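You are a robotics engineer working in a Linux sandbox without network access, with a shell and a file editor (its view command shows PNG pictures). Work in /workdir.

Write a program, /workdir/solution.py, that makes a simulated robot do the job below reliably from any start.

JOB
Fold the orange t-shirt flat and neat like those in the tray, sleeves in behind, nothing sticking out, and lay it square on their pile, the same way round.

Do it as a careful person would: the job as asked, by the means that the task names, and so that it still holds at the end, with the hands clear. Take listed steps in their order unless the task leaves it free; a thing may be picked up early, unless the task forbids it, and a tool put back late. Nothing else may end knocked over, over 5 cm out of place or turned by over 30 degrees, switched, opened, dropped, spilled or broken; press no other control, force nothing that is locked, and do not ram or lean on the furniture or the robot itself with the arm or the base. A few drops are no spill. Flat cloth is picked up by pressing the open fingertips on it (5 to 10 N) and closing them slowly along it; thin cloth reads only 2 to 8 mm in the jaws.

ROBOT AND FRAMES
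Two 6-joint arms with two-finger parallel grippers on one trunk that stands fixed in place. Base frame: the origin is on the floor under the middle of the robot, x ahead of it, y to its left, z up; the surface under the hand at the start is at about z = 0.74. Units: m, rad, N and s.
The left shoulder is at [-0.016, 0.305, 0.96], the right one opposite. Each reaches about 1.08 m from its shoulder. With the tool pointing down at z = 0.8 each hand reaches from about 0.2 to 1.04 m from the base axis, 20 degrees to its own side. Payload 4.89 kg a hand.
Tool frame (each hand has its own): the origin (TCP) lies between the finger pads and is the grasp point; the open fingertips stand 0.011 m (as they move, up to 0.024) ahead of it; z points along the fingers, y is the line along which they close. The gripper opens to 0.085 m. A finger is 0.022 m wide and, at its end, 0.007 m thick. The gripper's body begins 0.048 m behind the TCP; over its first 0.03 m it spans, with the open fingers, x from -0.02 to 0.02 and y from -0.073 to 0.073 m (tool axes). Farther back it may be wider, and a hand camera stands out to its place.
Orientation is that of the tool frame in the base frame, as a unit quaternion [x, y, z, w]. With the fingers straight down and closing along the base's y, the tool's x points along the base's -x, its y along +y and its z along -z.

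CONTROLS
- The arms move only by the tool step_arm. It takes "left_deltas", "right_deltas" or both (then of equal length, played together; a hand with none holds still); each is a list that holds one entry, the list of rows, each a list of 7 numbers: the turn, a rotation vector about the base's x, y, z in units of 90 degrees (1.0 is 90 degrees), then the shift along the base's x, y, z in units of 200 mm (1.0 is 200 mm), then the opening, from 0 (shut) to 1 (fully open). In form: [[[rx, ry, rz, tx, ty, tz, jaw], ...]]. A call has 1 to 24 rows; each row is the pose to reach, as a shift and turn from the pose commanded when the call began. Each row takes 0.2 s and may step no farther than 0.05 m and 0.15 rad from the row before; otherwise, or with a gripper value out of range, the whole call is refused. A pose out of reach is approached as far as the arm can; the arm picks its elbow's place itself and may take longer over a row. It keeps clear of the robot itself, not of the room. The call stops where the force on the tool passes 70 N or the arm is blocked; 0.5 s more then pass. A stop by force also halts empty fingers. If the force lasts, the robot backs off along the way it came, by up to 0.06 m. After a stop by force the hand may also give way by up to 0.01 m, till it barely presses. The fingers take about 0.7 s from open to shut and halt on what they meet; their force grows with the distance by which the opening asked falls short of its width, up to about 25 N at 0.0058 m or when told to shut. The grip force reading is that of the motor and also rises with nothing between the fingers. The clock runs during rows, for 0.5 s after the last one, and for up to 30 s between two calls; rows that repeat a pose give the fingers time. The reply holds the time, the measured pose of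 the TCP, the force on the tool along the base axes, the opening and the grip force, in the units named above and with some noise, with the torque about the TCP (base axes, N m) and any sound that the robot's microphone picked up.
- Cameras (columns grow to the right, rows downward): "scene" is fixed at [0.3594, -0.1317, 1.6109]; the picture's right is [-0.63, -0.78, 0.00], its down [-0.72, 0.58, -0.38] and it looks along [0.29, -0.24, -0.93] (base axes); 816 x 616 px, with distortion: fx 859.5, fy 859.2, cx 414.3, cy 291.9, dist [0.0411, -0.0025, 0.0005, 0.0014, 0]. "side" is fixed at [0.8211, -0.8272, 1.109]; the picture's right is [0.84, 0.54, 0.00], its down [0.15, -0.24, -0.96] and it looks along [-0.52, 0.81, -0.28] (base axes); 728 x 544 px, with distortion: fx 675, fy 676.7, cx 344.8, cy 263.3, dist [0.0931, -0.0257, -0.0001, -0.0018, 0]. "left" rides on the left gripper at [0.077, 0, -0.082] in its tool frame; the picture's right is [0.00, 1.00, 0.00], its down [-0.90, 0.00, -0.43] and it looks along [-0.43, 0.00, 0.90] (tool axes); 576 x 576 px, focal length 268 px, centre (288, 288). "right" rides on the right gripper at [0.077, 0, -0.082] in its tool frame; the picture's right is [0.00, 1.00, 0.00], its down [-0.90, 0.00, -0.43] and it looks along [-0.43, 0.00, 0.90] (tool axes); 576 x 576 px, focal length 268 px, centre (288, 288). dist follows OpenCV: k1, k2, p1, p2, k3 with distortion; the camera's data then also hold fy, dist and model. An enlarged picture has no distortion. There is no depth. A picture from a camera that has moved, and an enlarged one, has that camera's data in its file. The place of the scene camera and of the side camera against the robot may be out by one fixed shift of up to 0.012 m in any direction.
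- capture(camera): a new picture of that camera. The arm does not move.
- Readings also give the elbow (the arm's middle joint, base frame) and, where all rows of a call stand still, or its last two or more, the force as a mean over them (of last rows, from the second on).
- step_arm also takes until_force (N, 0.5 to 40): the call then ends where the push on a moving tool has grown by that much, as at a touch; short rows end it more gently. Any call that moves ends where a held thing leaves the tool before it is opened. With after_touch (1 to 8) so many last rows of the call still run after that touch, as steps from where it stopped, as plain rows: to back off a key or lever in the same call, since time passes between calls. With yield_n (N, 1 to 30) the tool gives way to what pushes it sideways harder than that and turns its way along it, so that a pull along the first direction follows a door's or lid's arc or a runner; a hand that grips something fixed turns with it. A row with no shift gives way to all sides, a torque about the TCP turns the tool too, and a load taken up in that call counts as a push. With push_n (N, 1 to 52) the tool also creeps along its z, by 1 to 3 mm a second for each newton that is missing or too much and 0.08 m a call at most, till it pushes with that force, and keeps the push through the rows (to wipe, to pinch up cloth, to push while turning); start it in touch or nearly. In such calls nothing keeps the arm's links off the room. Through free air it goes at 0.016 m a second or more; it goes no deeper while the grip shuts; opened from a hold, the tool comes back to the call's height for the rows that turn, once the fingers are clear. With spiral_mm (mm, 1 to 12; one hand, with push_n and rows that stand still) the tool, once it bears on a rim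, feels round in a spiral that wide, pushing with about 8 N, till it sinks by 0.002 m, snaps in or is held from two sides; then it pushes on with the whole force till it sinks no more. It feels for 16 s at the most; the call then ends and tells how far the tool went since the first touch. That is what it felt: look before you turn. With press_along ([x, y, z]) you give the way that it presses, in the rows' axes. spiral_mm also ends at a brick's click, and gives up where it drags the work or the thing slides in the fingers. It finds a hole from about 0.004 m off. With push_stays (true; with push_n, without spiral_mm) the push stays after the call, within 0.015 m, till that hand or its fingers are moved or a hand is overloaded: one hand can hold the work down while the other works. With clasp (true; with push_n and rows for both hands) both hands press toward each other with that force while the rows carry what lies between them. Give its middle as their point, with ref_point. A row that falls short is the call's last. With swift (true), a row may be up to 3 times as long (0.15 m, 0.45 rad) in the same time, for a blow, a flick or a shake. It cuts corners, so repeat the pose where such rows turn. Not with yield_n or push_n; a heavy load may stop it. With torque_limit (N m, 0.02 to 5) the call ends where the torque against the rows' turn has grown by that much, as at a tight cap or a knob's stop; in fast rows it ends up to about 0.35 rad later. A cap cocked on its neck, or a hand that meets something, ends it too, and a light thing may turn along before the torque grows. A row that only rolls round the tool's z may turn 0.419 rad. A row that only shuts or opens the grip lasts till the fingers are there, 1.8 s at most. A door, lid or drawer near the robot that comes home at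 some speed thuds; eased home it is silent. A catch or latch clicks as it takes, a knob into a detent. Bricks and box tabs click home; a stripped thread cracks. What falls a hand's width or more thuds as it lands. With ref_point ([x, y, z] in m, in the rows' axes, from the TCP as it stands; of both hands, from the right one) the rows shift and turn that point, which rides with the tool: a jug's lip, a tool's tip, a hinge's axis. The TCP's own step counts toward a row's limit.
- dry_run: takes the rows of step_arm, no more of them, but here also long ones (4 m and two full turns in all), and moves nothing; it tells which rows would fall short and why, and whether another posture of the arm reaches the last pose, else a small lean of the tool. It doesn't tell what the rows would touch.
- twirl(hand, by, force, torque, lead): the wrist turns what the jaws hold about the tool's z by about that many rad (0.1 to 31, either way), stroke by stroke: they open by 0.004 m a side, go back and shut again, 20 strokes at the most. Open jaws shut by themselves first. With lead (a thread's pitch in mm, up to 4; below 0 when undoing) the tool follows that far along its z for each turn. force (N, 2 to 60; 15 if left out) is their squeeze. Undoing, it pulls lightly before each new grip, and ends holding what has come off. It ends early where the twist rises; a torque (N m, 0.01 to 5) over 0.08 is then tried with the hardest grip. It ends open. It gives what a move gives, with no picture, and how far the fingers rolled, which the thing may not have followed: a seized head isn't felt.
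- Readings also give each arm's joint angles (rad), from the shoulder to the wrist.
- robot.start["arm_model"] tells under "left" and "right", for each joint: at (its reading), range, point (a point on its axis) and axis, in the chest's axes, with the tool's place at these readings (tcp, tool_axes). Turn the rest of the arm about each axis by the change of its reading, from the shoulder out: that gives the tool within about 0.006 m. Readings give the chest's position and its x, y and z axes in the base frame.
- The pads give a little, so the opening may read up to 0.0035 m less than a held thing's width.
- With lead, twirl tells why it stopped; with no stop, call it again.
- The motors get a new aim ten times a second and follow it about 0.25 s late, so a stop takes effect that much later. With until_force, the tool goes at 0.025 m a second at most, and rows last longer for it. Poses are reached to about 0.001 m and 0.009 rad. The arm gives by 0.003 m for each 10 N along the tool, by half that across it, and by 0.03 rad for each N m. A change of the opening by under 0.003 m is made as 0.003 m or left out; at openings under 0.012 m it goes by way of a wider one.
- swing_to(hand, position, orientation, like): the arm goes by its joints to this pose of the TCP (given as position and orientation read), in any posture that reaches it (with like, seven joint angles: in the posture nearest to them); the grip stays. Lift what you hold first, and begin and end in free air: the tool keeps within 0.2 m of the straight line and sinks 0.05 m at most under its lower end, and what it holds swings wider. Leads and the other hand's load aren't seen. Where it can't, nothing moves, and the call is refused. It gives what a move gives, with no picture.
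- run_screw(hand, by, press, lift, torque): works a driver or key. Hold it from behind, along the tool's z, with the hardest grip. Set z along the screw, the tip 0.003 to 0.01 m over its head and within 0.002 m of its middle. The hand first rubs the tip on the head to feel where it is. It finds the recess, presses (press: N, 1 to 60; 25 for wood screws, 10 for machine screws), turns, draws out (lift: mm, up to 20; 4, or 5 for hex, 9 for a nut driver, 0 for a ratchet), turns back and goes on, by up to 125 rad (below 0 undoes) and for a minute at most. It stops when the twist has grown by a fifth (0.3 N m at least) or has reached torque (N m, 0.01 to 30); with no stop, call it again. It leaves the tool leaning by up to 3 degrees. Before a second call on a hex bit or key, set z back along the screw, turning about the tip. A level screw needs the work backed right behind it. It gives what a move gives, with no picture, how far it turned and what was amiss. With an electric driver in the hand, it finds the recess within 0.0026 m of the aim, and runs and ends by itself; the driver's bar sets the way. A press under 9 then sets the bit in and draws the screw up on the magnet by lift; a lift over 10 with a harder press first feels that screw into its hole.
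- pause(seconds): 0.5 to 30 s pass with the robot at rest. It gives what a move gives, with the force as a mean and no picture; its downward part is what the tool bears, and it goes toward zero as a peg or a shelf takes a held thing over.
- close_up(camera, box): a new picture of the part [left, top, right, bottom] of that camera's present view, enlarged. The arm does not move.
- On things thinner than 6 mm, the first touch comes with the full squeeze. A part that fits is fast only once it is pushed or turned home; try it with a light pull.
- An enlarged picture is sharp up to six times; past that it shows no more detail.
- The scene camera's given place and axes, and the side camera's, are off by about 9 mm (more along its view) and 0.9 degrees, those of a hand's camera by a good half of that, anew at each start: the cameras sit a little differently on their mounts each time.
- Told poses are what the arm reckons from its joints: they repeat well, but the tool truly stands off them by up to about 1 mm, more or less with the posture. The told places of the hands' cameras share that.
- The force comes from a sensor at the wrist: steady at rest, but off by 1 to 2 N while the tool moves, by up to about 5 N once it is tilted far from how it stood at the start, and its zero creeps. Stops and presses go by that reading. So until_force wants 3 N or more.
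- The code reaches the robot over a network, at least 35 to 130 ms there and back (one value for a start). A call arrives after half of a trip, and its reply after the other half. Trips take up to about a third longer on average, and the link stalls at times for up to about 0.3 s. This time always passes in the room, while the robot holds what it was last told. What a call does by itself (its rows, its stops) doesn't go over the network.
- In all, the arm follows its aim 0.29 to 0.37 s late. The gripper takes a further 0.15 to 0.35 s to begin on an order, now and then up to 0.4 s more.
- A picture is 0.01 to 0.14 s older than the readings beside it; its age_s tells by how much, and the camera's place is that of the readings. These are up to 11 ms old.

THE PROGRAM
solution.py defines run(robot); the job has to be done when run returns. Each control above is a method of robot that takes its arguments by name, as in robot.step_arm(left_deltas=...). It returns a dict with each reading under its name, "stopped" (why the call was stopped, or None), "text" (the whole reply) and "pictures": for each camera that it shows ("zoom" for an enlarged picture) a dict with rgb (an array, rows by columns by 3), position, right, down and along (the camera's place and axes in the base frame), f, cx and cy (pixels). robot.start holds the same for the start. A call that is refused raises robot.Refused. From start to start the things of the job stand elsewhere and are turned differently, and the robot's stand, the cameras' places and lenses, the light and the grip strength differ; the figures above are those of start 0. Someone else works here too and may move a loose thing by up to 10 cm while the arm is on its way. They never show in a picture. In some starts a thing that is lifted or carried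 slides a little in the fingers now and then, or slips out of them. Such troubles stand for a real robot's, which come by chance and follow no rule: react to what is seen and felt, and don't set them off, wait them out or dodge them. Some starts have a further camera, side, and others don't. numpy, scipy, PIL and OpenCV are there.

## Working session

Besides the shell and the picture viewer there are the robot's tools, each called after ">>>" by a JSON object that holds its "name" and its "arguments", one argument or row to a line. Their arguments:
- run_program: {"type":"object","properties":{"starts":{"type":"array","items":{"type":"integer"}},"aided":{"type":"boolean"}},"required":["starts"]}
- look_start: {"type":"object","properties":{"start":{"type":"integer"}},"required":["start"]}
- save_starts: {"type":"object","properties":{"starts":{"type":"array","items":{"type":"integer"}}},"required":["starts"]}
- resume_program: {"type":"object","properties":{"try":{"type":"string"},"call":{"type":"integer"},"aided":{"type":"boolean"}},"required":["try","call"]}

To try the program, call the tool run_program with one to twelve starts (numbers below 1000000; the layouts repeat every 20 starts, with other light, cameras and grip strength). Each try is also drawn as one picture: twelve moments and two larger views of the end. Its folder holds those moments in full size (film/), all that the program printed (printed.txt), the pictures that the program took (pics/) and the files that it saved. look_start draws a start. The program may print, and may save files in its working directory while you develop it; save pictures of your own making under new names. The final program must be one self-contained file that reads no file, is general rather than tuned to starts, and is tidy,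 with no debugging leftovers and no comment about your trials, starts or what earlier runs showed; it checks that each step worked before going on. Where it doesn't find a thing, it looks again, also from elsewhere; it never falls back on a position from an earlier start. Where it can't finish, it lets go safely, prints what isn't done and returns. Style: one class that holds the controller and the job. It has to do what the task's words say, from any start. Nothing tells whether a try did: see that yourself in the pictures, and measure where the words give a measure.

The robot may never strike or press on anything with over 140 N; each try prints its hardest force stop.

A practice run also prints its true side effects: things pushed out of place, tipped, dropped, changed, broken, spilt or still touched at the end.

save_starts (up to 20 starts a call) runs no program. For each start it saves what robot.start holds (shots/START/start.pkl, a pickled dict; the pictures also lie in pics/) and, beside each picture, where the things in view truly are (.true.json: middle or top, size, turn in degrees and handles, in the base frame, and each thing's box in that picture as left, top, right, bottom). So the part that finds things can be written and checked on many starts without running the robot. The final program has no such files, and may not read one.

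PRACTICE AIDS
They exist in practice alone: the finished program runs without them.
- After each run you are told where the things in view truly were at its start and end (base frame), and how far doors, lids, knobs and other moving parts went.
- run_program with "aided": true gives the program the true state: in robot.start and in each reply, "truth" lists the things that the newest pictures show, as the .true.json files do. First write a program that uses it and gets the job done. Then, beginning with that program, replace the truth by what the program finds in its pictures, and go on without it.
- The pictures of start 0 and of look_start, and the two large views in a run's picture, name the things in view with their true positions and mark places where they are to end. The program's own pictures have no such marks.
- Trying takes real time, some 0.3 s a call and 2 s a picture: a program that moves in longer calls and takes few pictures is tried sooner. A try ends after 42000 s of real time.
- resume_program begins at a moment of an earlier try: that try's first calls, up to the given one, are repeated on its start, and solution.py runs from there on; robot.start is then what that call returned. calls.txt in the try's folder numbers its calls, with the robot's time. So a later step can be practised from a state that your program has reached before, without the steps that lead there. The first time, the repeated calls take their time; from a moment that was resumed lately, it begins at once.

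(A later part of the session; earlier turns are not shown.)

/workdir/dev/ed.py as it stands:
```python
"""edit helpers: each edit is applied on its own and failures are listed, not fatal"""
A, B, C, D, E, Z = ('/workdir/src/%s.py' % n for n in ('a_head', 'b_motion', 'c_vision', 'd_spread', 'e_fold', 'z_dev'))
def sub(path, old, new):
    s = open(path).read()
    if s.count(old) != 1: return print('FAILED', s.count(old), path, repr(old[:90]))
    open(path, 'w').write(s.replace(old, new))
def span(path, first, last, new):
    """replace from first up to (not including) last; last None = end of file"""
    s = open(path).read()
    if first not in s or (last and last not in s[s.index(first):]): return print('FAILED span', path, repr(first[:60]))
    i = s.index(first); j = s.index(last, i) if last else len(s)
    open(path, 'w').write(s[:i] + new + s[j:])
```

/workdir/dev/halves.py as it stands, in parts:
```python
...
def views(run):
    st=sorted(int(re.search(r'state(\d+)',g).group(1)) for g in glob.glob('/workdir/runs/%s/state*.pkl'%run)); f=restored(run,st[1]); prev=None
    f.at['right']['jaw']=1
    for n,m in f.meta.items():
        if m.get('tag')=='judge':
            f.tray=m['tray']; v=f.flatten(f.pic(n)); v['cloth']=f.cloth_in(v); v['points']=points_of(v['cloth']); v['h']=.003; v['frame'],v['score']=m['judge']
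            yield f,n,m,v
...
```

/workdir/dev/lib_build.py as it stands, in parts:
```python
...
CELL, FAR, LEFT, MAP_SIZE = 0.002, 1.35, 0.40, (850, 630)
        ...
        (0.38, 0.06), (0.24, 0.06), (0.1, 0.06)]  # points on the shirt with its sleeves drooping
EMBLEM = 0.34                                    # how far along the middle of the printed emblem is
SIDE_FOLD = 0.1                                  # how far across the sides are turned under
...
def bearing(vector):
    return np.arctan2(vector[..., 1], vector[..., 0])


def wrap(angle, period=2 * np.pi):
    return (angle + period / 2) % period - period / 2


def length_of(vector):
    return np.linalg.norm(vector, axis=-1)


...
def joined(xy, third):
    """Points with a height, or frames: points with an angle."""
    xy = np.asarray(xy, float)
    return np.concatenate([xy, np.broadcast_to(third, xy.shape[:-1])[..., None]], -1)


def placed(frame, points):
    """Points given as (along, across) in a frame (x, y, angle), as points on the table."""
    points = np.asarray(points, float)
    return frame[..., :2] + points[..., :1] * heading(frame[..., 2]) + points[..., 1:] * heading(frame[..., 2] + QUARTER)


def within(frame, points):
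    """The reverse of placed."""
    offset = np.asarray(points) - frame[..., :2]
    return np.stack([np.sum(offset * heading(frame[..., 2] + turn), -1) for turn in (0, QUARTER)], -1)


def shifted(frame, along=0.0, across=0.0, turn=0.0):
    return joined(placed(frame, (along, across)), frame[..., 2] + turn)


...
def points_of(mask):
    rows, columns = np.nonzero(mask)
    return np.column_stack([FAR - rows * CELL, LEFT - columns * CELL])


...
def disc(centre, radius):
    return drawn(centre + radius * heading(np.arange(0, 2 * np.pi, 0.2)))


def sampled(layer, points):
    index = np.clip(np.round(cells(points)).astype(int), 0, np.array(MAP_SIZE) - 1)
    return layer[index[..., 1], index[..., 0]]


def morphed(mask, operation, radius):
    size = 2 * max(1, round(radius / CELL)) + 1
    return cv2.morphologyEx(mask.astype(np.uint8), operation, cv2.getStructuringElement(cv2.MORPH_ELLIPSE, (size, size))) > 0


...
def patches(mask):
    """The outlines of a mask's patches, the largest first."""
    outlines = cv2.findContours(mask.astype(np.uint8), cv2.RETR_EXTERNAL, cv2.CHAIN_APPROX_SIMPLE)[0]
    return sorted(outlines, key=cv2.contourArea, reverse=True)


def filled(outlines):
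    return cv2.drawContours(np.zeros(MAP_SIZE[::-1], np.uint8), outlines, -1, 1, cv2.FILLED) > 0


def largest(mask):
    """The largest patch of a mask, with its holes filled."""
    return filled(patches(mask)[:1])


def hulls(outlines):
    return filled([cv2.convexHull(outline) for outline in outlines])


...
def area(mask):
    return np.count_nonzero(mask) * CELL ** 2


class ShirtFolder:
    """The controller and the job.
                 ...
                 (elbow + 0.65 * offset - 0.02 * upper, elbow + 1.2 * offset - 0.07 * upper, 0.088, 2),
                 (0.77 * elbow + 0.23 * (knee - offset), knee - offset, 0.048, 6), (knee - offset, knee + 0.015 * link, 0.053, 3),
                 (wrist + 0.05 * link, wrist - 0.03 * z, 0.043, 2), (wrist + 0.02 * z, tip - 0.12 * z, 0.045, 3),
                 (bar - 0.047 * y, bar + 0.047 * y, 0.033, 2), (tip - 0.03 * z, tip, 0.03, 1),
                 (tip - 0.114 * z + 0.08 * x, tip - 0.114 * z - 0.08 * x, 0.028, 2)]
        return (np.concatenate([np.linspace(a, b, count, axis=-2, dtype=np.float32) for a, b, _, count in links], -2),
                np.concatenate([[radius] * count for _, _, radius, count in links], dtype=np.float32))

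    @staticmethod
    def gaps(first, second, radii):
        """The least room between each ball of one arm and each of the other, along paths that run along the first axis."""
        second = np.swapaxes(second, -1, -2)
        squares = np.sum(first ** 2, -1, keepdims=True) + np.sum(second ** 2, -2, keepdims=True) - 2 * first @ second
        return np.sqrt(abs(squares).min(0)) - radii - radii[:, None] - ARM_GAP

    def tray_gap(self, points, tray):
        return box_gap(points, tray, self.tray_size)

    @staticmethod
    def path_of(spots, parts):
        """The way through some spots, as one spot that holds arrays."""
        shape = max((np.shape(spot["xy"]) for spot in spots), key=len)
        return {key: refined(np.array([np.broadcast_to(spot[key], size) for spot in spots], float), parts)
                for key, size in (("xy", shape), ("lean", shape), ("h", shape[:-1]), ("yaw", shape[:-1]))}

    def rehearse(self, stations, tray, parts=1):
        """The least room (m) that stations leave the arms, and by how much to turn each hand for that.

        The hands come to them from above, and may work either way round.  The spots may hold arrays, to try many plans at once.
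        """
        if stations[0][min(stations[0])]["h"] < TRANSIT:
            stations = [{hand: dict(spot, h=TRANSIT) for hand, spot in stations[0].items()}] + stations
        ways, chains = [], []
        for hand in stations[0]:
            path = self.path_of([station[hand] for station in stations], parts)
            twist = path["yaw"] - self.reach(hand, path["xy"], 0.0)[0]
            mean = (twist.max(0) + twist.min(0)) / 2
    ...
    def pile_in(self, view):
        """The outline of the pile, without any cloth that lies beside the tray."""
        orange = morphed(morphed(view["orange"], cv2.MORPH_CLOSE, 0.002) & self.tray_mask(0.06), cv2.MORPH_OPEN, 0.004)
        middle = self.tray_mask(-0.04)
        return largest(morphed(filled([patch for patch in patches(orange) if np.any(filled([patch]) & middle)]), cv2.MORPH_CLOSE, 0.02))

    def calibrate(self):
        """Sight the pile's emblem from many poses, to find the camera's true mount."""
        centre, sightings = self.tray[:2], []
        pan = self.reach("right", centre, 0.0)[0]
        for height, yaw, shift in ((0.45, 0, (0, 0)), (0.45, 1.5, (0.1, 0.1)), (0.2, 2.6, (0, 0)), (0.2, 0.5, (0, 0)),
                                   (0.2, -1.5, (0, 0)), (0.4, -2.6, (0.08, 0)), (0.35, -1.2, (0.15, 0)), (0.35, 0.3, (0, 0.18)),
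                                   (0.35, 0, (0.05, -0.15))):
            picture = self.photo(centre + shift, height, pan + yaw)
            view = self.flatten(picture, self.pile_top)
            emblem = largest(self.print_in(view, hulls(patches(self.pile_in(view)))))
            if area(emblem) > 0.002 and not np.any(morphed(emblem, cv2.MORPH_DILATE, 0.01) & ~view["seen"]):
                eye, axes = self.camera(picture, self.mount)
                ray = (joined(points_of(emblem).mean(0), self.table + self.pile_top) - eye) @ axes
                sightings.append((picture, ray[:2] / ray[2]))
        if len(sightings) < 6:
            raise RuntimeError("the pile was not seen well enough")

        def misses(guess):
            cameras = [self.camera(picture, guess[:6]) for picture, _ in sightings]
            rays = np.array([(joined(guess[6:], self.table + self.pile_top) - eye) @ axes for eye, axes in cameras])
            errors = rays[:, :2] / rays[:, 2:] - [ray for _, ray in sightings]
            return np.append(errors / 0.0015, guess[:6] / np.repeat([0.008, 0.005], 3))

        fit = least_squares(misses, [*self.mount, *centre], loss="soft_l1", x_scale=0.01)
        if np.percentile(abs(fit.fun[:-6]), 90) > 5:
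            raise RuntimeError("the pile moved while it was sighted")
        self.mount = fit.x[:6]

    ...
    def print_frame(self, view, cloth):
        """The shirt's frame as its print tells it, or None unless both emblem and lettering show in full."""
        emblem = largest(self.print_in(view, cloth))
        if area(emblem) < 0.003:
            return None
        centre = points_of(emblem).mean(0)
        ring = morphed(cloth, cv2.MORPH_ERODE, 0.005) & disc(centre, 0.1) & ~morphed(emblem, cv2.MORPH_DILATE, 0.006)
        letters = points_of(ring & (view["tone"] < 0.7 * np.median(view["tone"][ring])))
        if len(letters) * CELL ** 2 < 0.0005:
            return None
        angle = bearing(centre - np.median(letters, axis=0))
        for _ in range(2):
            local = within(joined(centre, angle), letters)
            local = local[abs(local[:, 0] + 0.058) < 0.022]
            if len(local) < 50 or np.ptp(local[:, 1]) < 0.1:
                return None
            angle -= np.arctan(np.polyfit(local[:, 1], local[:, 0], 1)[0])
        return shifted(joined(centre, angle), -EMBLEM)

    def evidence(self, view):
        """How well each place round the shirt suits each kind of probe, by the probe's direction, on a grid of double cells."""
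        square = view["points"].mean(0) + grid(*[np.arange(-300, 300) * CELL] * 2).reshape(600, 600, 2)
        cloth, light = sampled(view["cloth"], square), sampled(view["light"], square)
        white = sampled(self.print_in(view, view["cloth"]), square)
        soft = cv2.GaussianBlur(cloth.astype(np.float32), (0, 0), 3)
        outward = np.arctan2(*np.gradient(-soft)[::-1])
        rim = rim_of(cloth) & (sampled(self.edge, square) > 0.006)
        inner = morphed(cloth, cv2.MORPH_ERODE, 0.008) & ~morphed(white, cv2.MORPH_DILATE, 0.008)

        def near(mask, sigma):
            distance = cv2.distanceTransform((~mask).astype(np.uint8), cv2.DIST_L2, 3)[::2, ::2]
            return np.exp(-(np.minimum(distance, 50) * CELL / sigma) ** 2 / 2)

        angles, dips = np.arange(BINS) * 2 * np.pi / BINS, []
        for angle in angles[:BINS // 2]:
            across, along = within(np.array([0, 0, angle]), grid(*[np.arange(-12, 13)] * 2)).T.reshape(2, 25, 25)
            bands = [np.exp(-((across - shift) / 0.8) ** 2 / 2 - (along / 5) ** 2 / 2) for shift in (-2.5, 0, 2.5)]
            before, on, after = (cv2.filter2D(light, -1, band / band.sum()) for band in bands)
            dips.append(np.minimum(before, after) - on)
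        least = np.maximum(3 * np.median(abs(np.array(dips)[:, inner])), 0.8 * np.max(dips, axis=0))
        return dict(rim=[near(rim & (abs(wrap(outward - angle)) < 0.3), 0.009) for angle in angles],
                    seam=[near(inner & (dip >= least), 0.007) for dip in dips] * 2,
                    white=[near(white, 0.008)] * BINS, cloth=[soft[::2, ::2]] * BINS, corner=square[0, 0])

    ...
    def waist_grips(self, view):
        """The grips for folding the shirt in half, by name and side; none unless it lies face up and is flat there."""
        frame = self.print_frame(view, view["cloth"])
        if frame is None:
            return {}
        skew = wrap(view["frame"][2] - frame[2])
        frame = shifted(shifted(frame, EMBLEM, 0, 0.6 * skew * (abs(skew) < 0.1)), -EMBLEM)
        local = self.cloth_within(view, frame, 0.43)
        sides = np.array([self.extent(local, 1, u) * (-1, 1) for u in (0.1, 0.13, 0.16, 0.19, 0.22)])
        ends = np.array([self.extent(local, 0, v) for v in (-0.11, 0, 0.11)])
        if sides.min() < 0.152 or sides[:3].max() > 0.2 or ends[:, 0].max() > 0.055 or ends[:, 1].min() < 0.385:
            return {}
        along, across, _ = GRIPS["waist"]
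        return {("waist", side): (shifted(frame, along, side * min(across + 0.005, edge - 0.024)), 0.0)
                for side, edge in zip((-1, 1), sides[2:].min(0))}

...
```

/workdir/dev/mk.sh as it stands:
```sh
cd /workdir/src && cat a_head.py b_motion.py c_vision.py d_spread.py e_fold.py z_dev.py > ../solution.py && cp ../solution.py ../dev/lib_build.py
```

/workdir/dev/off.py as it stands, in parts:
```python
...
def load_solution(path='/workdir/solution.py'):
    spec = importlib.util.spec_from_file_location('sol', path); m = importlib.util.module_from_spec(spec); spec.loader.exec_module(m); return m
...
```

View /workdir/view/a.png

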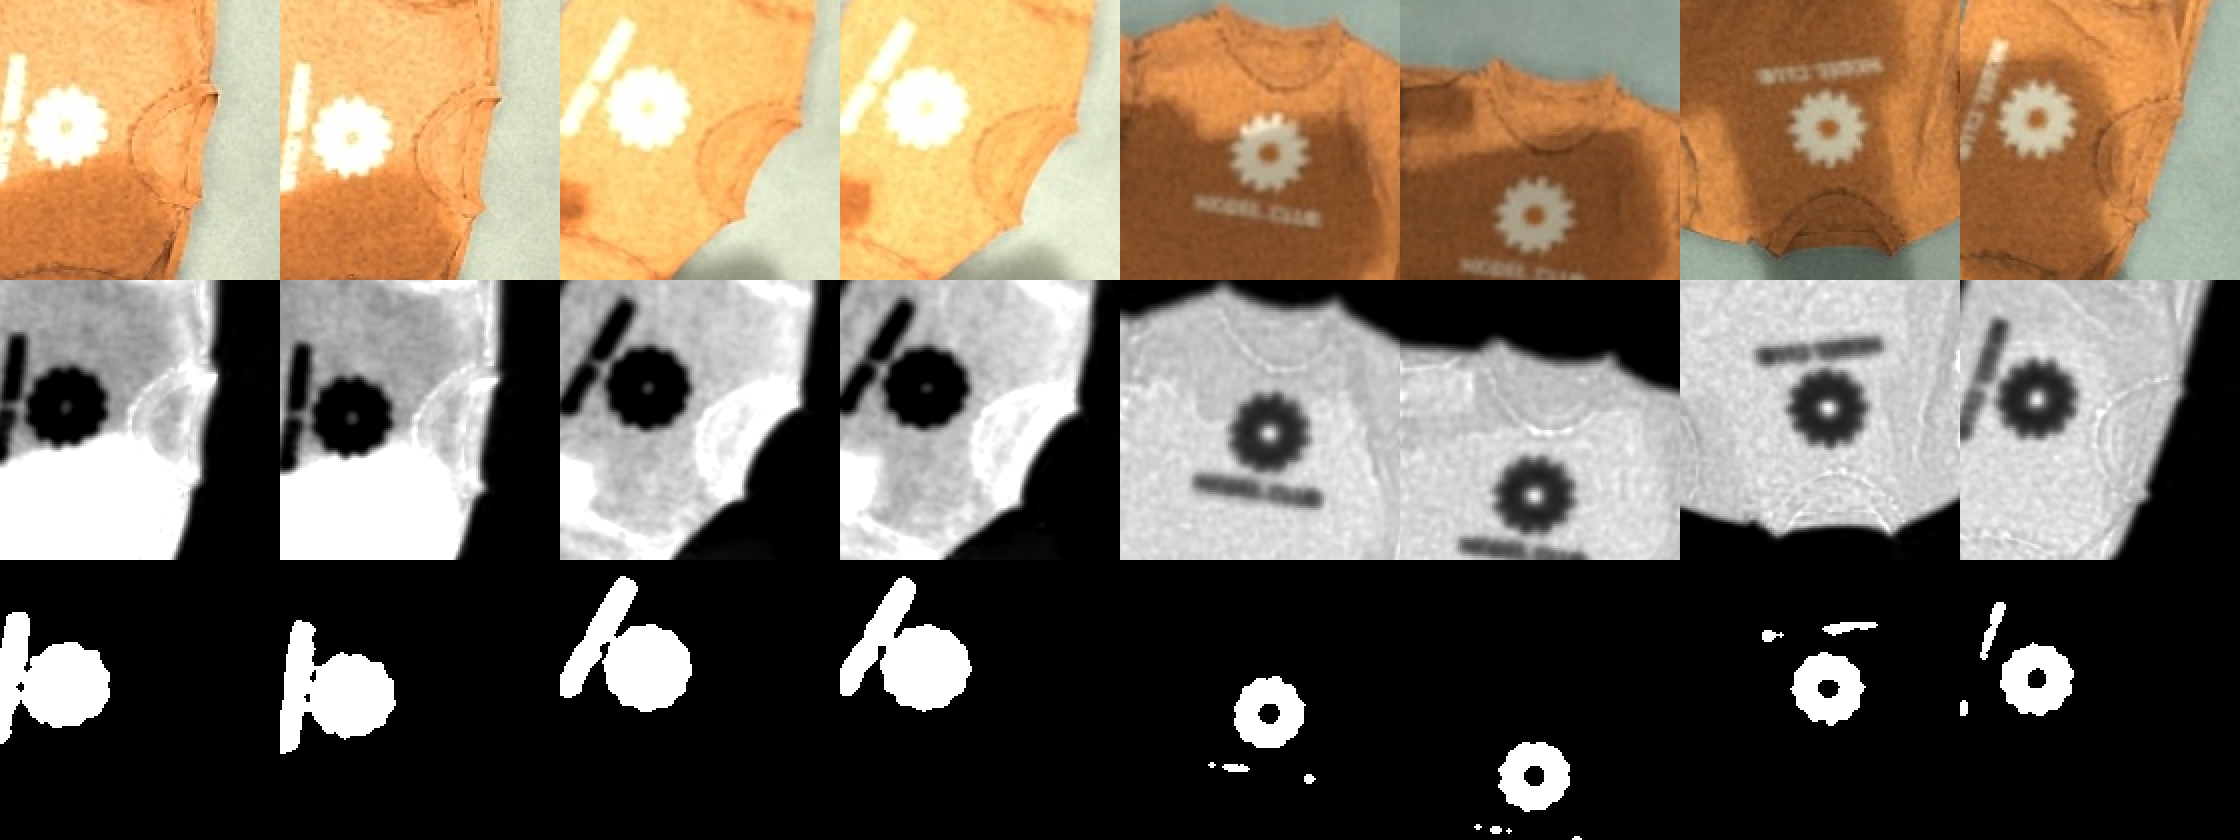

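```bash
cd /workdir && cat > /tmp/e.py <<'EOF'
from ed import *
span(C, '''    @staticmethod
    def print_in(view, cloth):''', '''        angle = bearing(centre - np.median(letters, axis=0))''', '''    @staticmethod
    def print_in(view, cloth):
        """The white print on a patch of cloth."""
        inner = morphed(cloth, cv2.MORPH_ERODE, 0.005)
        return inner & (view["tone"] < 0.68 * np.percentile(view["tone"][inner], 30)) if inner.any() else inner

    @staticmethod
    def emblem_in(white):
        return largest(morphed(filled(patches(white)), cv2.MORPH_OPEN, 0.02))

    def print_frame(self, view, cloth):
        """The shirt's frame as its print tells it, or None unless both emblem and lettering show in full."""
        white = self.print_in(view, cloth)
        emblem = self.emblem_in(white)
        if area(emblem) < 0.0035:
            return None
        centre = points_of(emblem).mean(0)
        letters = points_of(white & disc(centre, 0.1) & ~disc(centre, 0.047))
        if len(letters) * CELL ** 2 < 0.0005:
            return None
''')
sub(C, 'emblem = largest(self.print_in(view, hulls(patches(self.pile_in(view)))))', 'emblem = self.emblem_in(self.print_in(view, hulls(patches(self.pile_in(view)))))')
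sub(C, 'white = sampled(self.print_in(view, view["cloth"]), square)', 'white = sampled(morphed(self.print_in(view, view["cloth"]), cv2.MORPH_OPEN, 0.002), square)')
EOF
cp dev/lib_build.py dev/lib_036.py; PYTHONPATH=dev:$PYTHONPATH python3 /tmp/e.py; sh dev/mk.sh
cat > dev/t7.py <<'EOF'
from halves import *
O=load_solution('/workdir/dev/lib_036.py')
for run in sorted(os.listdir('/workdir/runs')):
    if not run.startswith('036'): continue
    row=[]
    for f,n,m,v in views(run):
        o=O.ShirtFolder.__new__(O.ShirtFolder); a=o.print_frame(v,v['cloth']); b=f.print_frame(v,v['cloth']); e=area(f.emblem_in(f.print_in(v,v['cloth'])))
        if a is None and b is None:
            if e>0.002: row.append('%d:(%.1f)'%(n,e*1000))
        elif a is None: row.append('%d:NEW(%.1f)'%(n,e*1000))
        elif b is None: row.append('%d:LOST(%.1f)'%(n,e*1000))
        else: row.append('%d:%.0f,%.1f(%.1f)'%(n,1000*length_of(placed(a,(EMBLEM,0))-placed(b,(EMBLEM,0))),np.degrees(wrap(a[2]-b[2])),e*1000))
    print(run[9:],' '.join(row))
EOF
PYTHONPATH=dev:$PYTHONPATH python3 dev/t7.py
```

```text
400 47:0,-0.2(3.8) 55:NEW(5.3) 73:NEW(4.7) 81:NEW(5.2) 89:0,-0.0(4.1) 107:(3.4) 131:0,0.6(3.8) 139:(2.6) 147:0,-0.1(3.9) 155:NEW(5.2) 163:1,-0.2(3.9) 171:LOST(3.4) 179:NEW(5.0) 187:(2.8)
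401 55:1,0.0(3.5) 63:0,-0.4(4.3)
403 63:1,0.0(4.2) 71:0,-0.1(4.4)
405 88:0,-0.2(4.5) 96:0,-0.2(4.9) 104:0,0.2(4.4) 115:0,-0.2(4.4)
406 55:0,-0.1(4.1) 63:0,-0.2(3.8) 71:0,0.0(4.5) 79:1,0.2(4.4)
407 79:LOST(3.0) 87:NEW(6.0) 95:LOST(2.9) 103:NEW(6.0) 111:1,-0.2(4.2) 122:1,0.1(4.5) 133:1,0.3(4.3) 144:0,0.1(4.4) 153:0,0.2(4.5) 171:LOST(2.5) 179:1,0.1(5.7)
409 63:0,0.0(5.3) 71:0,0.2(4.5)
410 55:0,0.1(4.4) 63:1,-0.2(4.9) 81:0,0.2(4.7) 89:1,-0.2(4.8) 97:1,0.0(4.3) 105:LOST(3.5) 116:0,-0.3(3.6) 126:0,-0.0(3.5) 136:0,-0.0(3.6) 144:0,-0.1(3.7) 194:0,0.1(4.8) 202:0,0.0(5.1)
413 71:(2.8) 79:0,0.2(4.2) 87:1,0.1(4.6) 99:0,0.3(4.5)
414 47:(3.2) 55:1,-0.2(4.8) 63:1,0.1(5.1)
416 57:0,0.1(5.2) 65:1,0.0(4.8) 73:1,0.1(5.2)
418 55:0,0.2(4.5) 63:0,-0.1(5.2) 75:NEW(5.4) 85:0,0.0(5.3) 95:0,-0.1(5.1) 103:0,0.1(5.1) 121:(4.6) 129:1,-0.2(4.4) 137:0,-0.1(5.0)
```

```bash
cd /workdir && SIZE=235 python3 dev/seq.py view/a.png 8 036_start407:4:16 036_start400:2:20 036_start410:2:24
```

```text
(no output)
```

View /workdir/view/a.png

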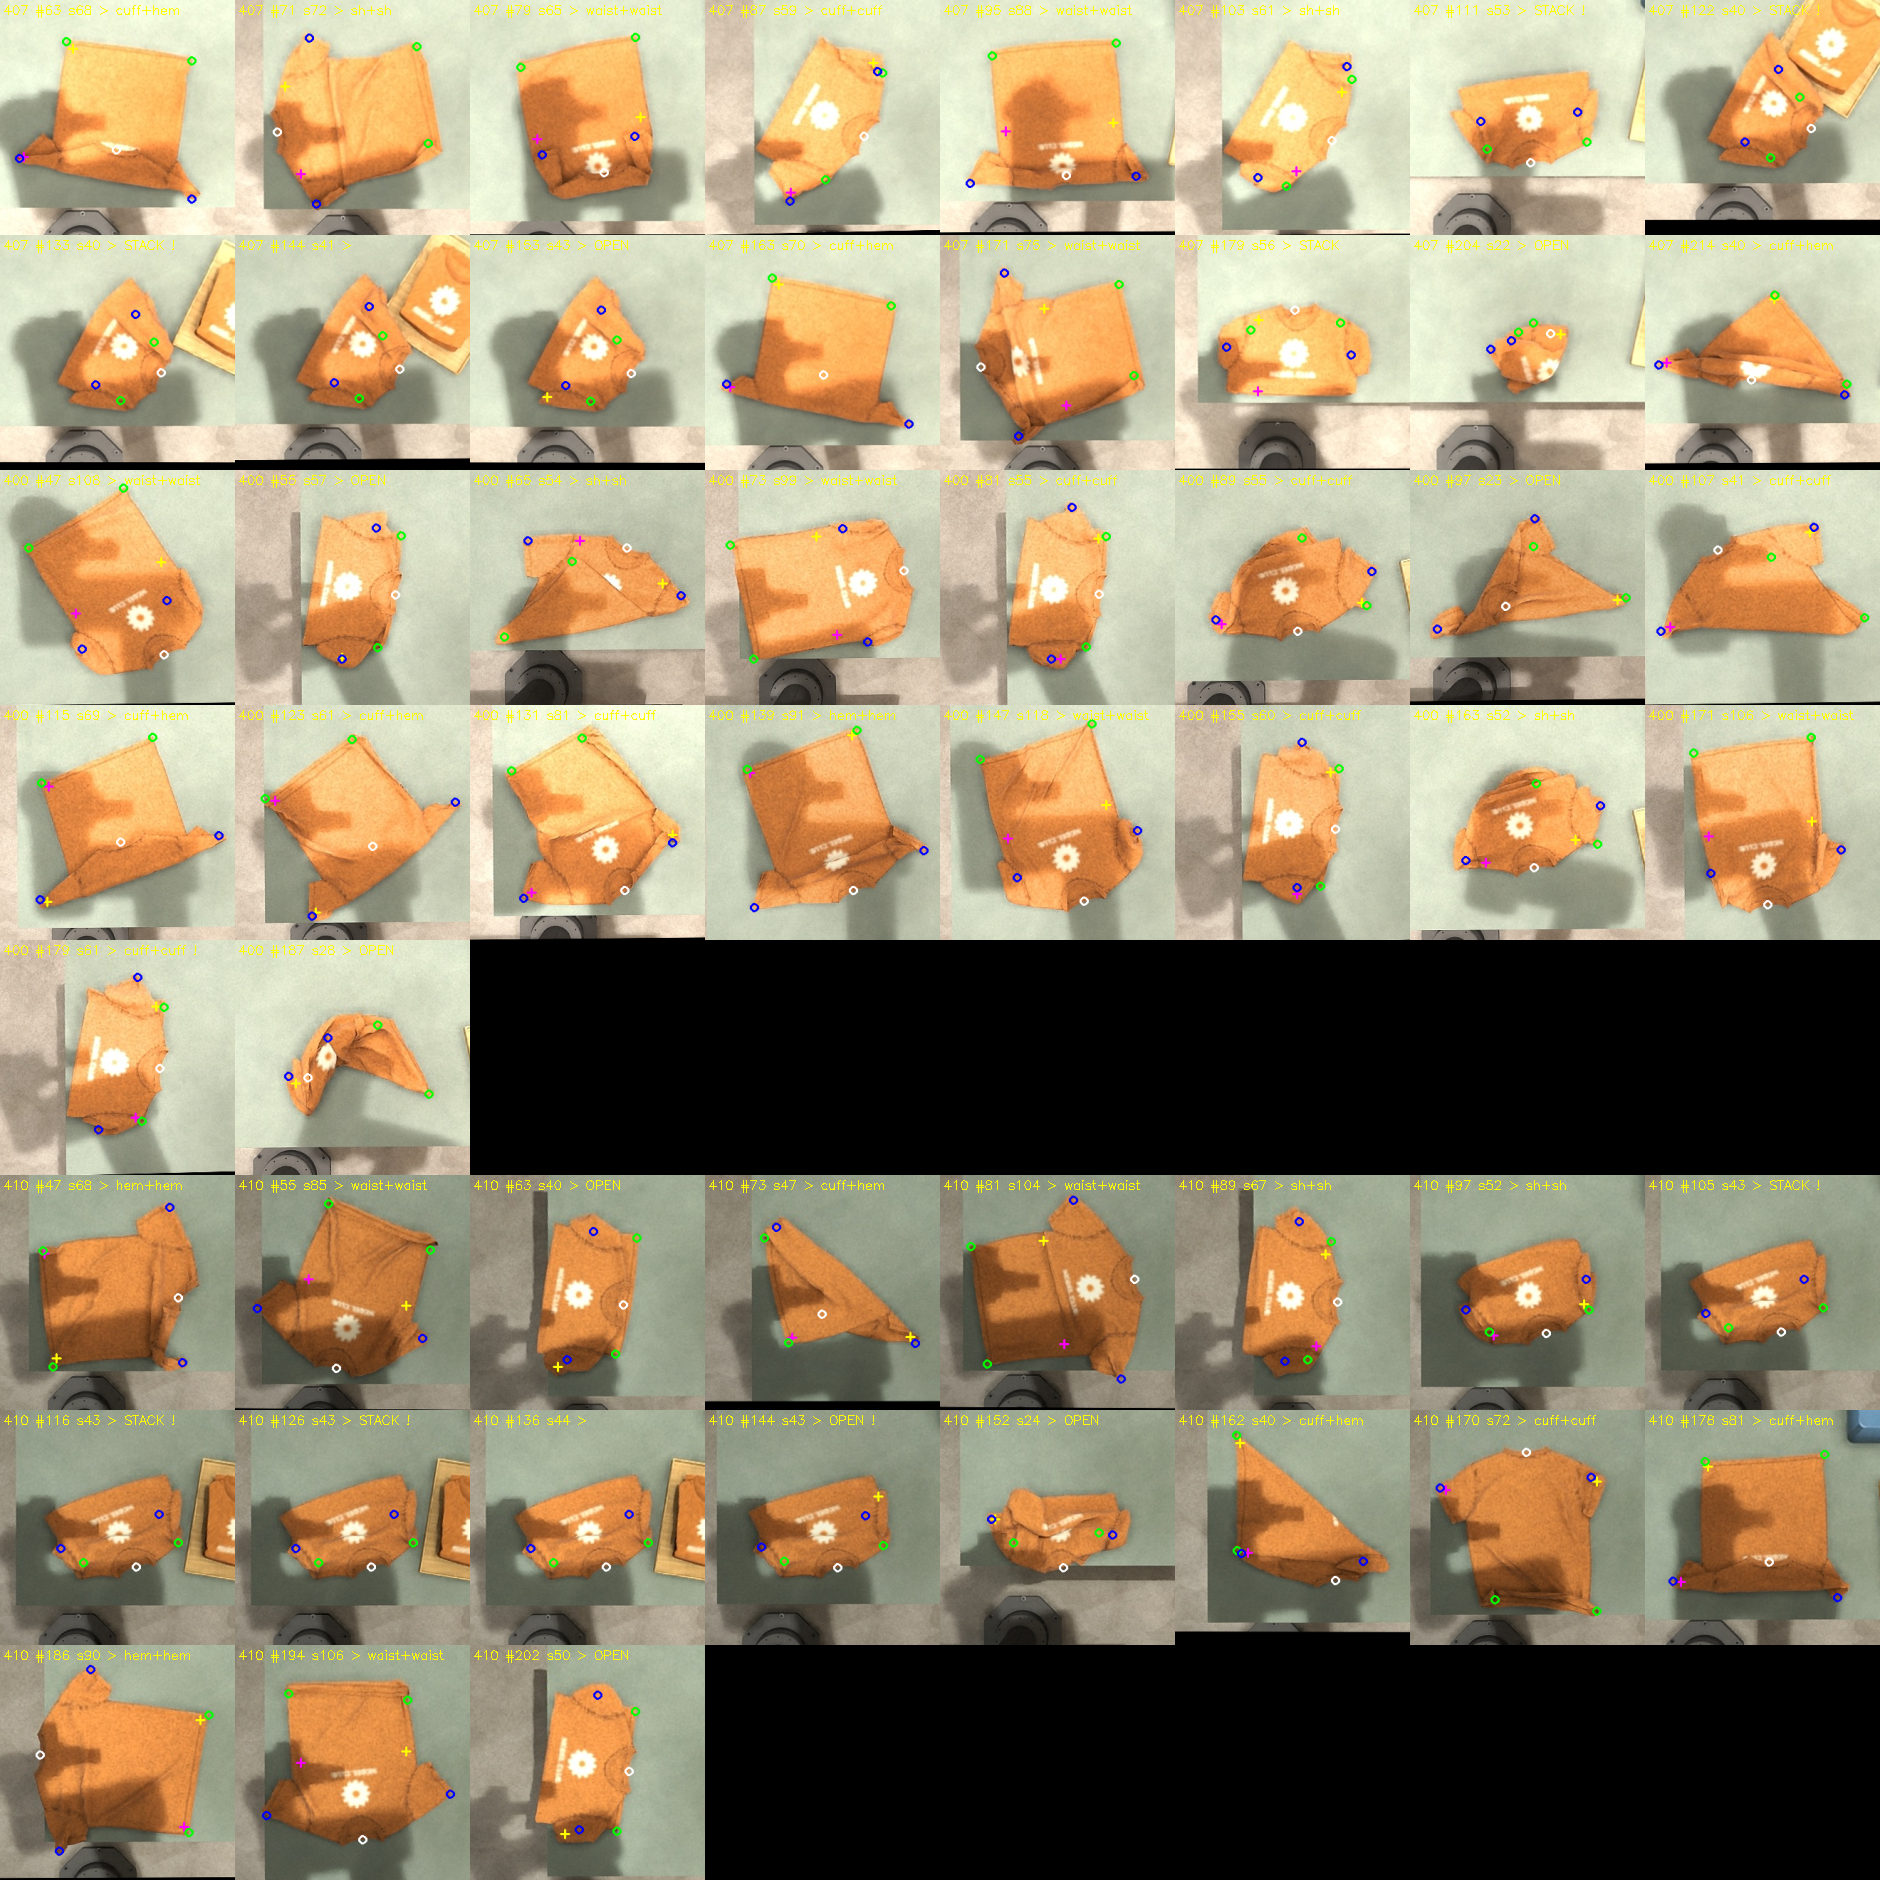

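```bash
cd /workdir && cat > /tmp/e.py <<'EOF'
from ed import *
span(C, '''    def print_frame(self, view, cloth):''', '''    def evidence(self, view):''', '''    def print_frame(self, view, cloth, least=0.004):
        """The shirt's frame as its print tells it, or None unless the lettering shows, and at least so much of the emblem."""
        white = self.print_in(view, cloth)
        emblem = self.emblem_in(white)
        if area(emblem) < least:
            return None
        centre = points_of(emblem).mean(0)
        letters = points_of(white & disc(centre, 0.1) & ~morphed(emblem, cv2.MORPH_DILATE, 0.008))
        if len(letters) < 100:
            return None
        frame = joined(centre, bearing(centre - np.median(letters, axis=0)))
        for _ in range(3):
            local = within(frame, letters) + (EMBLEM - LETTERING, 0)
            local = local[abs(local[:, 0]) < 0.022]
            if len(local) < 50 or np.ptp(local[:, 1]) < 0.1:
                return None
            slope, along = np.polyfit(local[:, 1], local[:, 0], 1)
            frame = shifted(frame, along, 0, -np.arctan(slope))
        return shifted(frame, -EMBLEM)

''')
sub(A, '''EMBLEM = 0.34                                    # how far along the middle of the printed emblem is''', '''EMBLEM, LETTERING = 0.34, 0.282                  # how far along the two parts of the print are''')
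sub(E, '''        frame = self.print_frame(view, view["cloth"])
        if frame is None:
            return {}''', '''        frame = self.print_frame(view, view["cloth"], 0.002)
        if frame is None:
            return {}''')
EOF
PYTHONPATH=dev:$PYTHONPATH python3 /tmp/e.py; sh dev/mk.sh
sed -i "s/b=f.print_frame(v,v\['cloth'\])/b=f.print_frame(v,v['cloth'],.002)/; s/1000\*length_of(placed(a,(EMBLEM,0))-placed(b,(EMBLEM,0)))/1000*within(a,placed(b,(EMBLEM,0)))[0]-340/" dev/t7.py
PYTHONPATH=dev:$PYTHONPATH python3 dev/t7.py; cat dev/sim.py | head -150
```

```text
400 47:-1,-0.2(3.8) 55:NEW(5.3) 73:NEW(4.7) 81:NEW(5.2) 89:-1,-0.0(4.1) 107:NEW(3.4) 131:1,0.6(3.8) 139:NEW(2.6) 147:-1,-0.1(3.9) 155:NEW(5.2) 163:1,-0.2(3.9) 171:1,0.1(3.4) 179:NEW(5.0) 187:(2.8)
401 55:4,0.1(3.5) 63:-1,-0.4(4.3)
403 63:0,0.0(4.2) 71:-1,-0.1(4.4)
405 88:3,-0.2(4.5) 96:-1,-0.2(4.9) 104:-1,0.2(4.4) 115:-1,-0.2(4.4)
406 55:4,-0.1(4.1) 63:4,-0.2(3.8) 71:-1,0.0(4.5) 79:-0,0.2(4.4)
407 79:6,0.2(3.0) 87:NEW(6.0) 95:7,-0.2(2.9) 103:NEW(6.0) 111:2,-0.1(4.2) 122:-2,0.1(4.5) 133:-2,0.3(4.3) 144:-2,0.1(4.4) 153:-3,0.2(4.5) 171:LOST(2.5) 179:-2,-0.0(5.7)
409 63:-1,0.0(5.3) 71:-1,0.2(4.5)
410 55:1,0.1(4.4) 63:-2,-0.2(4.9) 81:2,0.2(4.7) 89:-1,-0.2(4.8) 97:1,0.0(4.3) 105:6,0.0(3.5) 116:6,-0.3(3.6) 126:6,0.0(3.5) 136:6,-0.0(3.6) 144:5,-0.0(3.7) 194:-1,0.1(4.8) 202:-2,0.0(5.1)
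413 71:NEW(2.8) 79:-2,0.2(4.2) 87:-1,0.1(4.6) 99:-1,0.3(4.5)
414 47:(3.2) 55:-3,-0.2(4.8) 63:-2,0.1(5.1)
416 57:-0,0.1(5.2) 65:0,0.1(4.8) 73:-1,0.1(5.2)
418 55:0,0.2(4.5) 63:1,-0.1(5.2) 75:NEW(5.4) 85:-1,0.0(5.3) 95:-1,-0.1(5.1) 103:-1,0.0(5.1) 121:(4.6) 129:-1,-0.2(4.4) 137:-2,-0.2(5.0)
"""Kinematic stand-in with a drawn table and a scripted shirt; exercises code paths, planners and row limits."""
import pickle, json, glob, numpy as np, sys, importlib.util, os, cv2, time
from scipy.spatial.transform import Rotation as Rot
spec = importlib.util.spec_from_file_location('s', '/workdir/solution.py'); S = importlib.util.module_from_spec(spec); spec.loader.exec_module(S)
sys.path.insert(0, '/workdir/dev')
def maps(k):
    m = pickle.load(open('/workdir/dev/maps.pkl', 'rb'))[k]
    return {n: np.unpackbits(v)[:S.MAP_SIZE[0] * S.MAP_SIZE[1]].reshape(S.MAP_SIZE[::-1]) > 0 for n, v in m.items()}
def heap(k):
    for f in glob.glob(f'/workdir/shots/{k}/pics/*.true.json'):
        for t in json.load(open(f))['things']:
            if t['name'] == 'orange t-shirt': return np.array(t['centre'][:2])
def rect(a, b): return S.rectangle(np.array([a, b]))
def disc(c, r): return np.array(c) + r * S.heading(np.arange(0, 6.28, 0.3))
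OR, WH = (215, 110, 50), (240, 235, 230)
def printed(frame): return [(S.placed(frame, disc((.34, 0), .04)), WH), (S.placed(frame, rect(.012, .125) + (.282, 0)), WH)]
def tee(frame, up):
    return [(S.placed(frame, S.mirrored(S.HEM_AND_SIDE + S.SLEEVE[1:] + S.YOKE[1:])), OR)] + (printed(frame) if up else [])
TUBS = {}
for k in range(20):
    t = S.ShirtFolder.box(S.hulls(S.patches(maps(k)['things'])[:1]), 0.0, 'tub')[0]
    if not any(x['name'] == 'wash tub' for f in glob.glob(f'/workdir/shots/{k}/pics/*.true.json') for x in json.load(open(f))['things']): TUBS[k] = t
class Fake:
    class Refused(Exception): pass
    def __init__(self, k):
        self.start = pickle.load(open(f'/workdir/shots/{k}/start.pkl', 'rb')); self.s = dict(self.start); m = maps(k)
        self.top, self.things = m['top'], S.hulls([p for p in S.patches(m['things']) if cv2.contourArea(p) * S.CELL ** 2 > 0.01])
        self.tray = S.ShirtFolder.box(m['tray'], 0.0, 'tray')[0]; self.home = self.tray.copy(); self.shirt = [(disc(heap(k), 0.1), OR)]; self.worst = {}; self.packet = []
        self.tub = next(np.array([*t['centre'][:2], np.radians(t['yaw'] + 90)]) for f in glob.glob(f'/workdir/shots/{k}/pics/*.true.json') for t in json.load(open(f))['things'] if t['name'] == 'wash tub') if k not in TUBS else TUBS[k]; self.tub0 = self.tub.copy()
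    def draw(self):
        im = np.zeros((*S.MAP_SIZE[::-1], 3), np.uint8); im[:] = (150, 135, 125)
        im[self.top] = (135, 145, 130); rim = np.zeros_like(im); tub = S.drawn(S.placed(self.tub, rect(.3, .23))); im[tub] = rim[tub] = (101, 140, 200); im[S.drawn(S.placed(self.tray, rect(.32, .27)))] = (200, 170, 115)
        for poly, col in self.shirt: im[S.drawn(poly)] = col
        top = np.zeros_like(im); top[S.drawn(S.placed(self.tray, rect(.244, .215)))] = OR
        for poly, col in printed(S.shifted(self.tray, -.345)): top[S.drawn(poly)] = col
        return im, top, rim
    def step_arm(self, left_deltas=None, right_deltas=None, swift=False, **kw):
        k = 3 if swift else 1; self.s['stopped'] = None
        assert not (swift and 'push_n' in kw)
        for h, d in (('left', left_deltas), ('right', right_deltas)):
            if d is None: continue
            json.dumps(d); rows = np.array(d[0]); assert 1 <= len(rows) <= 24 and 0 <= rows[:, 6].min() and rows[:, 6].max() <= 1
            p = np.vstack([[0, 0, 0], rows[:, 3:6] * 0.2]); R = Rot.from_rotvec(np.vstack([[0, 0, 0], rows[:, :3] * np.pi / 2]))
            assert np.linalg.norm(np.diff(p, axis=0), axis=1).max() <= 0.05 * k, ('step', h, np.linalg.norm(np.diff(p, axis=0), axis=1))
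            assert (R[1:] * R[:-1].inv()).magnitude().max() <= 0.15 * k, ('turn', h, (R[1:] * R[:-1].inv()).magnitude())
            pos = np.array(self.s[h + '_position']) + p[-1]
            ground = 0.81 if S.box_gap(pos[:2], self.tray, np.array([.22, .2])) < 0 else 0.764
            if 'until_force' in kw and pos[2] < ground - 0.01: pos[2] = ground; self.s['stopped'] = 'touch'
            elif kw.get('until_force') == 3: pos = pos - 0.6 * p[-1]; self.s['stopped'] = 'touch'
            for q, r in zip(np.array(self.s[h + '_position']) + p[1:], R[1:] * Rot.from_quat(self.s[h + '_orientation'])):
                b = np.array([0.06, 0.42 if h == 'left' else -0.42, 0.96]); w = q - 0.242 * r.apply([0, 0, 1]); D = np.linalg.norm((w - b)[:2])
                pan = np.arctan2(*(w - b)[1::-1]) - S.INWARD[h] * np.arcsin(min(1, .134 / D)); et = np.array([-np.sin(pan), np.cos(pan), 0])
                l = np.cross(et, r.apply([0, 0, 1])); l /= np.linalg.norm(l); span = np.linalg.norm(w + .1 * l - S.INWARD[h] * .134 * et - b)
                q6 = abs(np.arctan2(np.cross(l, r.apply([1, 0, 0])) @ r.apply([0, 0, 1]), l @ r.apply([1, 0, 0])))
                for key, v in (('far', span - .815), ('near', .13 - span), ('inner', .15 - D), ('q6', q6 - 3.0)):
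                    if v > 0 and v > self.worst.get((key, h[0], self.dev.stage), 0): self.worst[key, h[0], self.dev.stage] = round(float(v), 3)
            self.s[h + '_position'] = list(pos); self.s[h + '_orientation'] = list((R[-1] * Rot.from_quat(self.s[h + '_orientation'])).as_quat())
            self.s[h + '_width'] = max(rows[-1, 6] * 0.085, 0.006); n = len(rows)
        (a, ra), (b, rb) = (self.dev.balls(h, self.dev.at[h]) for h in S.HANDS)
        gap = (S.length_of(a[:, None] - b) - ra[:, None] - rb)[:-1, :-1].min()
        if gap < 0.0: self.worst['gap', self.dev.calls + 1] = round(float(gap), 3)
        self.s['time'] += 0.2 * n + 0.8
        return dict(self.s)
    def capture(self, camera):
        if camera not in S.HANDS: return dict(pictures={camera: self.start['pictures'][camera]})
        R = Rot.from_quat(self.s[camera + '_orientation']); e = np.array(self.s[camera + '_position']) + R.apply([0.077, 0, -0.082])
        p = dict(position=e, right=R.apply([0, 1, 0]), down=R.apply([-.903, 0, -.4295]), along=R.apply([-.4295, 0, .903]), f=267.6, cx=288., cy=288.)
        out = None
        for im, z in zip(self.draw(), (0.743, 0.786, 0.825)):
            H = np.array([[p['f'], 0, 287.5], [0, p['f'], 287.5], [0, 0, 1]]) @ np.array([p['right'], p['down'], p['along']]) @ [[0, -S.CELL, S.FAR - e[0]], [-S.CELL, 0, S.LEFT - e[1]], [0, 0, z - e[2]]]
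            w = cv2.warpPerspective(im, H, (576, 576)); out = w if out is None else np.where(w[..., :1] > 100, w, out)
        return dict(pictures={camera: dict(p, rgb=np.clip(out + np.random.normal(0, 1.5, out.shape), 0, 255).astype(np.uint8))})
    def pause(self, seconds): return dict(self.s)
REDO = int(os.environ.get('REDO', 0))
def script(fake, rng):
    D = S.Dev; D.save = False
    class T(D):
        def draw_out(self, hand, start, end, low):
            D.draw_out(self, hand, start, end, low)
            fake.shirt = [(S.placed(S.joined(end, S.bearing(start - end)), [(0, 0), (.3, .07), (.43, 0), (.25, -.07)]), OR)]
        def chose(self, cost, *rest):
            if len(self.history) > 8 + 12 * REDO: raise SystemError('long')
            D.chose(self, cost, *rest); self.cost = cost
        def lay(self, name, hold, end, sense, *rest):
            last = self.history[-1]; D.lay(self, name, hold, end, sense, *rest); name = 'apex' if last == 'ends' else name.replace('waist and ', ''); f = S.shifted(end, 0, 0, sense * S.QUARTER); note = ''
            if name == 'ends': fake.shirt = [(S.placed(f, [(0, .25), (0, -.25), (-.08, -.2), (-.27, 0), (-.1, .2)]), OR)]
            elif name == 'apex':
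                kind, fake.up = rng.choice(['hem', 'hem', 'side', 'edis']), rng.random() < .5
                fake.frame = {'hem': S.shifted(f, .02, 0, np.pi), 'side': S.shifted(f, -.16, .2, -np.pi / 2), 'edis': S.shifted(f, -.16, -.2, np.pi / 2)}[kind]
                fake.shirt = tee(fake.frame, fake.up); note = kind
            else:
                line = S.between(*(S.within(fake.frame, hold['spots'][h]['xy']) for h in ('right', 'left')))
                reaches = S.within(line, S.mirrored(S.BODY))[:, 1]; bulk = np.sign(reaches[abs(reaches).argmax()])
                if name == 'waist': bulk = np.sign(S.within(line, (.4, 0))[1])
                flip = sense == bulk; fake.up = fake.up != flip
                pts = S.placed(end, S.within(line, [(0, 0), (1, 0)]) * (1, -1 if flip else 1))
                fake.frame = S.joined(pts[0], S.bearing(pts[1] - pts[0])); fake.shirt = tee(fake.frame, fake.up)
                if name == 'waist':
                    fake.shirt[0] = (S.placed(fake.frame, S.mirrored([(.228, 0), (.228, .175), (.27, .18), (.3, .21), (.38, .2)] + S.YOKE)), OR)
            fake.story.append('%s%s%s%.0f(%.1f)' % (name.replace(' and ', '+'), note, '' if name == 'ends' else '^' if fake.up else '_', np.degrees(S.wrap(f[2])), self.cost))
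        def fit_shirt(self, view):
            D.fit_shirt(self, view); im, top, _ = fake.draw(); im = np.where(top[..., :1] > 0, top, im)[..., ::-1].copy()
            for h, col in (('left', (0, 0, 255)), ('right', (0, 160, 0))):
                for r in (.31, .926, 1.05): cv2.circle(im, tuple(S.cells(self.shoulder[h][:2]).astype(int).tolist()), int(r / S.CELL), col, 1)
            cv2.putText(im, '%s %s' % (self.number, fake.story[-1].replace('shoulder', 'sh') if fake.story else ''), (10, 130), 0, 1.3, (0, 0, 0), 3)
            cv2.imwrite('s%02d.jpg' % len(glob.glob('s*.jpg')), im[90:580, 50:780])
            if self.history[-1:] == ['ends']: fake.frame, fake.up = view['frame'], rng.random() < .5
        def move(self, stations, **options):
            out = D.move(self, stations, **options)
            if len(stations) == 7 and stations[0].get('right', {}).get('h') == -0.008: self.pushed = True
            return out
        def find_tray(self):
            if getattr(self, 'pushed', False): fake.tray = self.tray.copy(); self.pushed = False; fake.story.append('push')
            return D.find_tray(self)
        def stack(self, view):
            D.stack(self, view); fake.shirt = []; fake.story.append('STACKED')
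        def faults(self):
            out = D.faults(self); return out + (REDO and self.history.count('stacked') < 2)
        def release(self, hands):
            D.release(self, hands)
            if self.tub is not None and S.length_of(self.tub[:2] - fake.tub[:2]) > 0.02: fake.tub = self.tub.copy(); fake.story.append('tub')
        def open_up(self, view):
            if self.history.count("tips") > 1 + REDO: raise SystemError("loop")
            D.open_up(self, view)
        def __init__(self, robot): fake.dev = self; D.__init__(self, robot)
    return T
if __name__ == '__main__':
    D0 = S.Dev
    for k in map(int, sys.argv[1:]):
        os.makedirs(f'/tmp/f_start{k}', exist_ok=True); os.chdir(f'/tmp/f_start{k}'); t = time.time(); os.system('rm -f s*.jpg')
        f = Fake(k % 20); f.story = []; S.Dev = D0; S.Dev = script(f, np.random.default_rng(k)); S.print = lambda *a, **kw: print(*a, **kw) if kw or 'CRASH' in a else None; S.run(f)
        tr = [l.split('TROUBLE')[1].strip() for l in open('log.txt') if 'TROUBLE' in l]
        print(k, 't %.0f cpu %.0f' % (f.s['time'], time.time() - t), *f.story[:14], f.worst or '', tr[:4] or '', np.round(f.tray - f.home, 3), flush=True)
```

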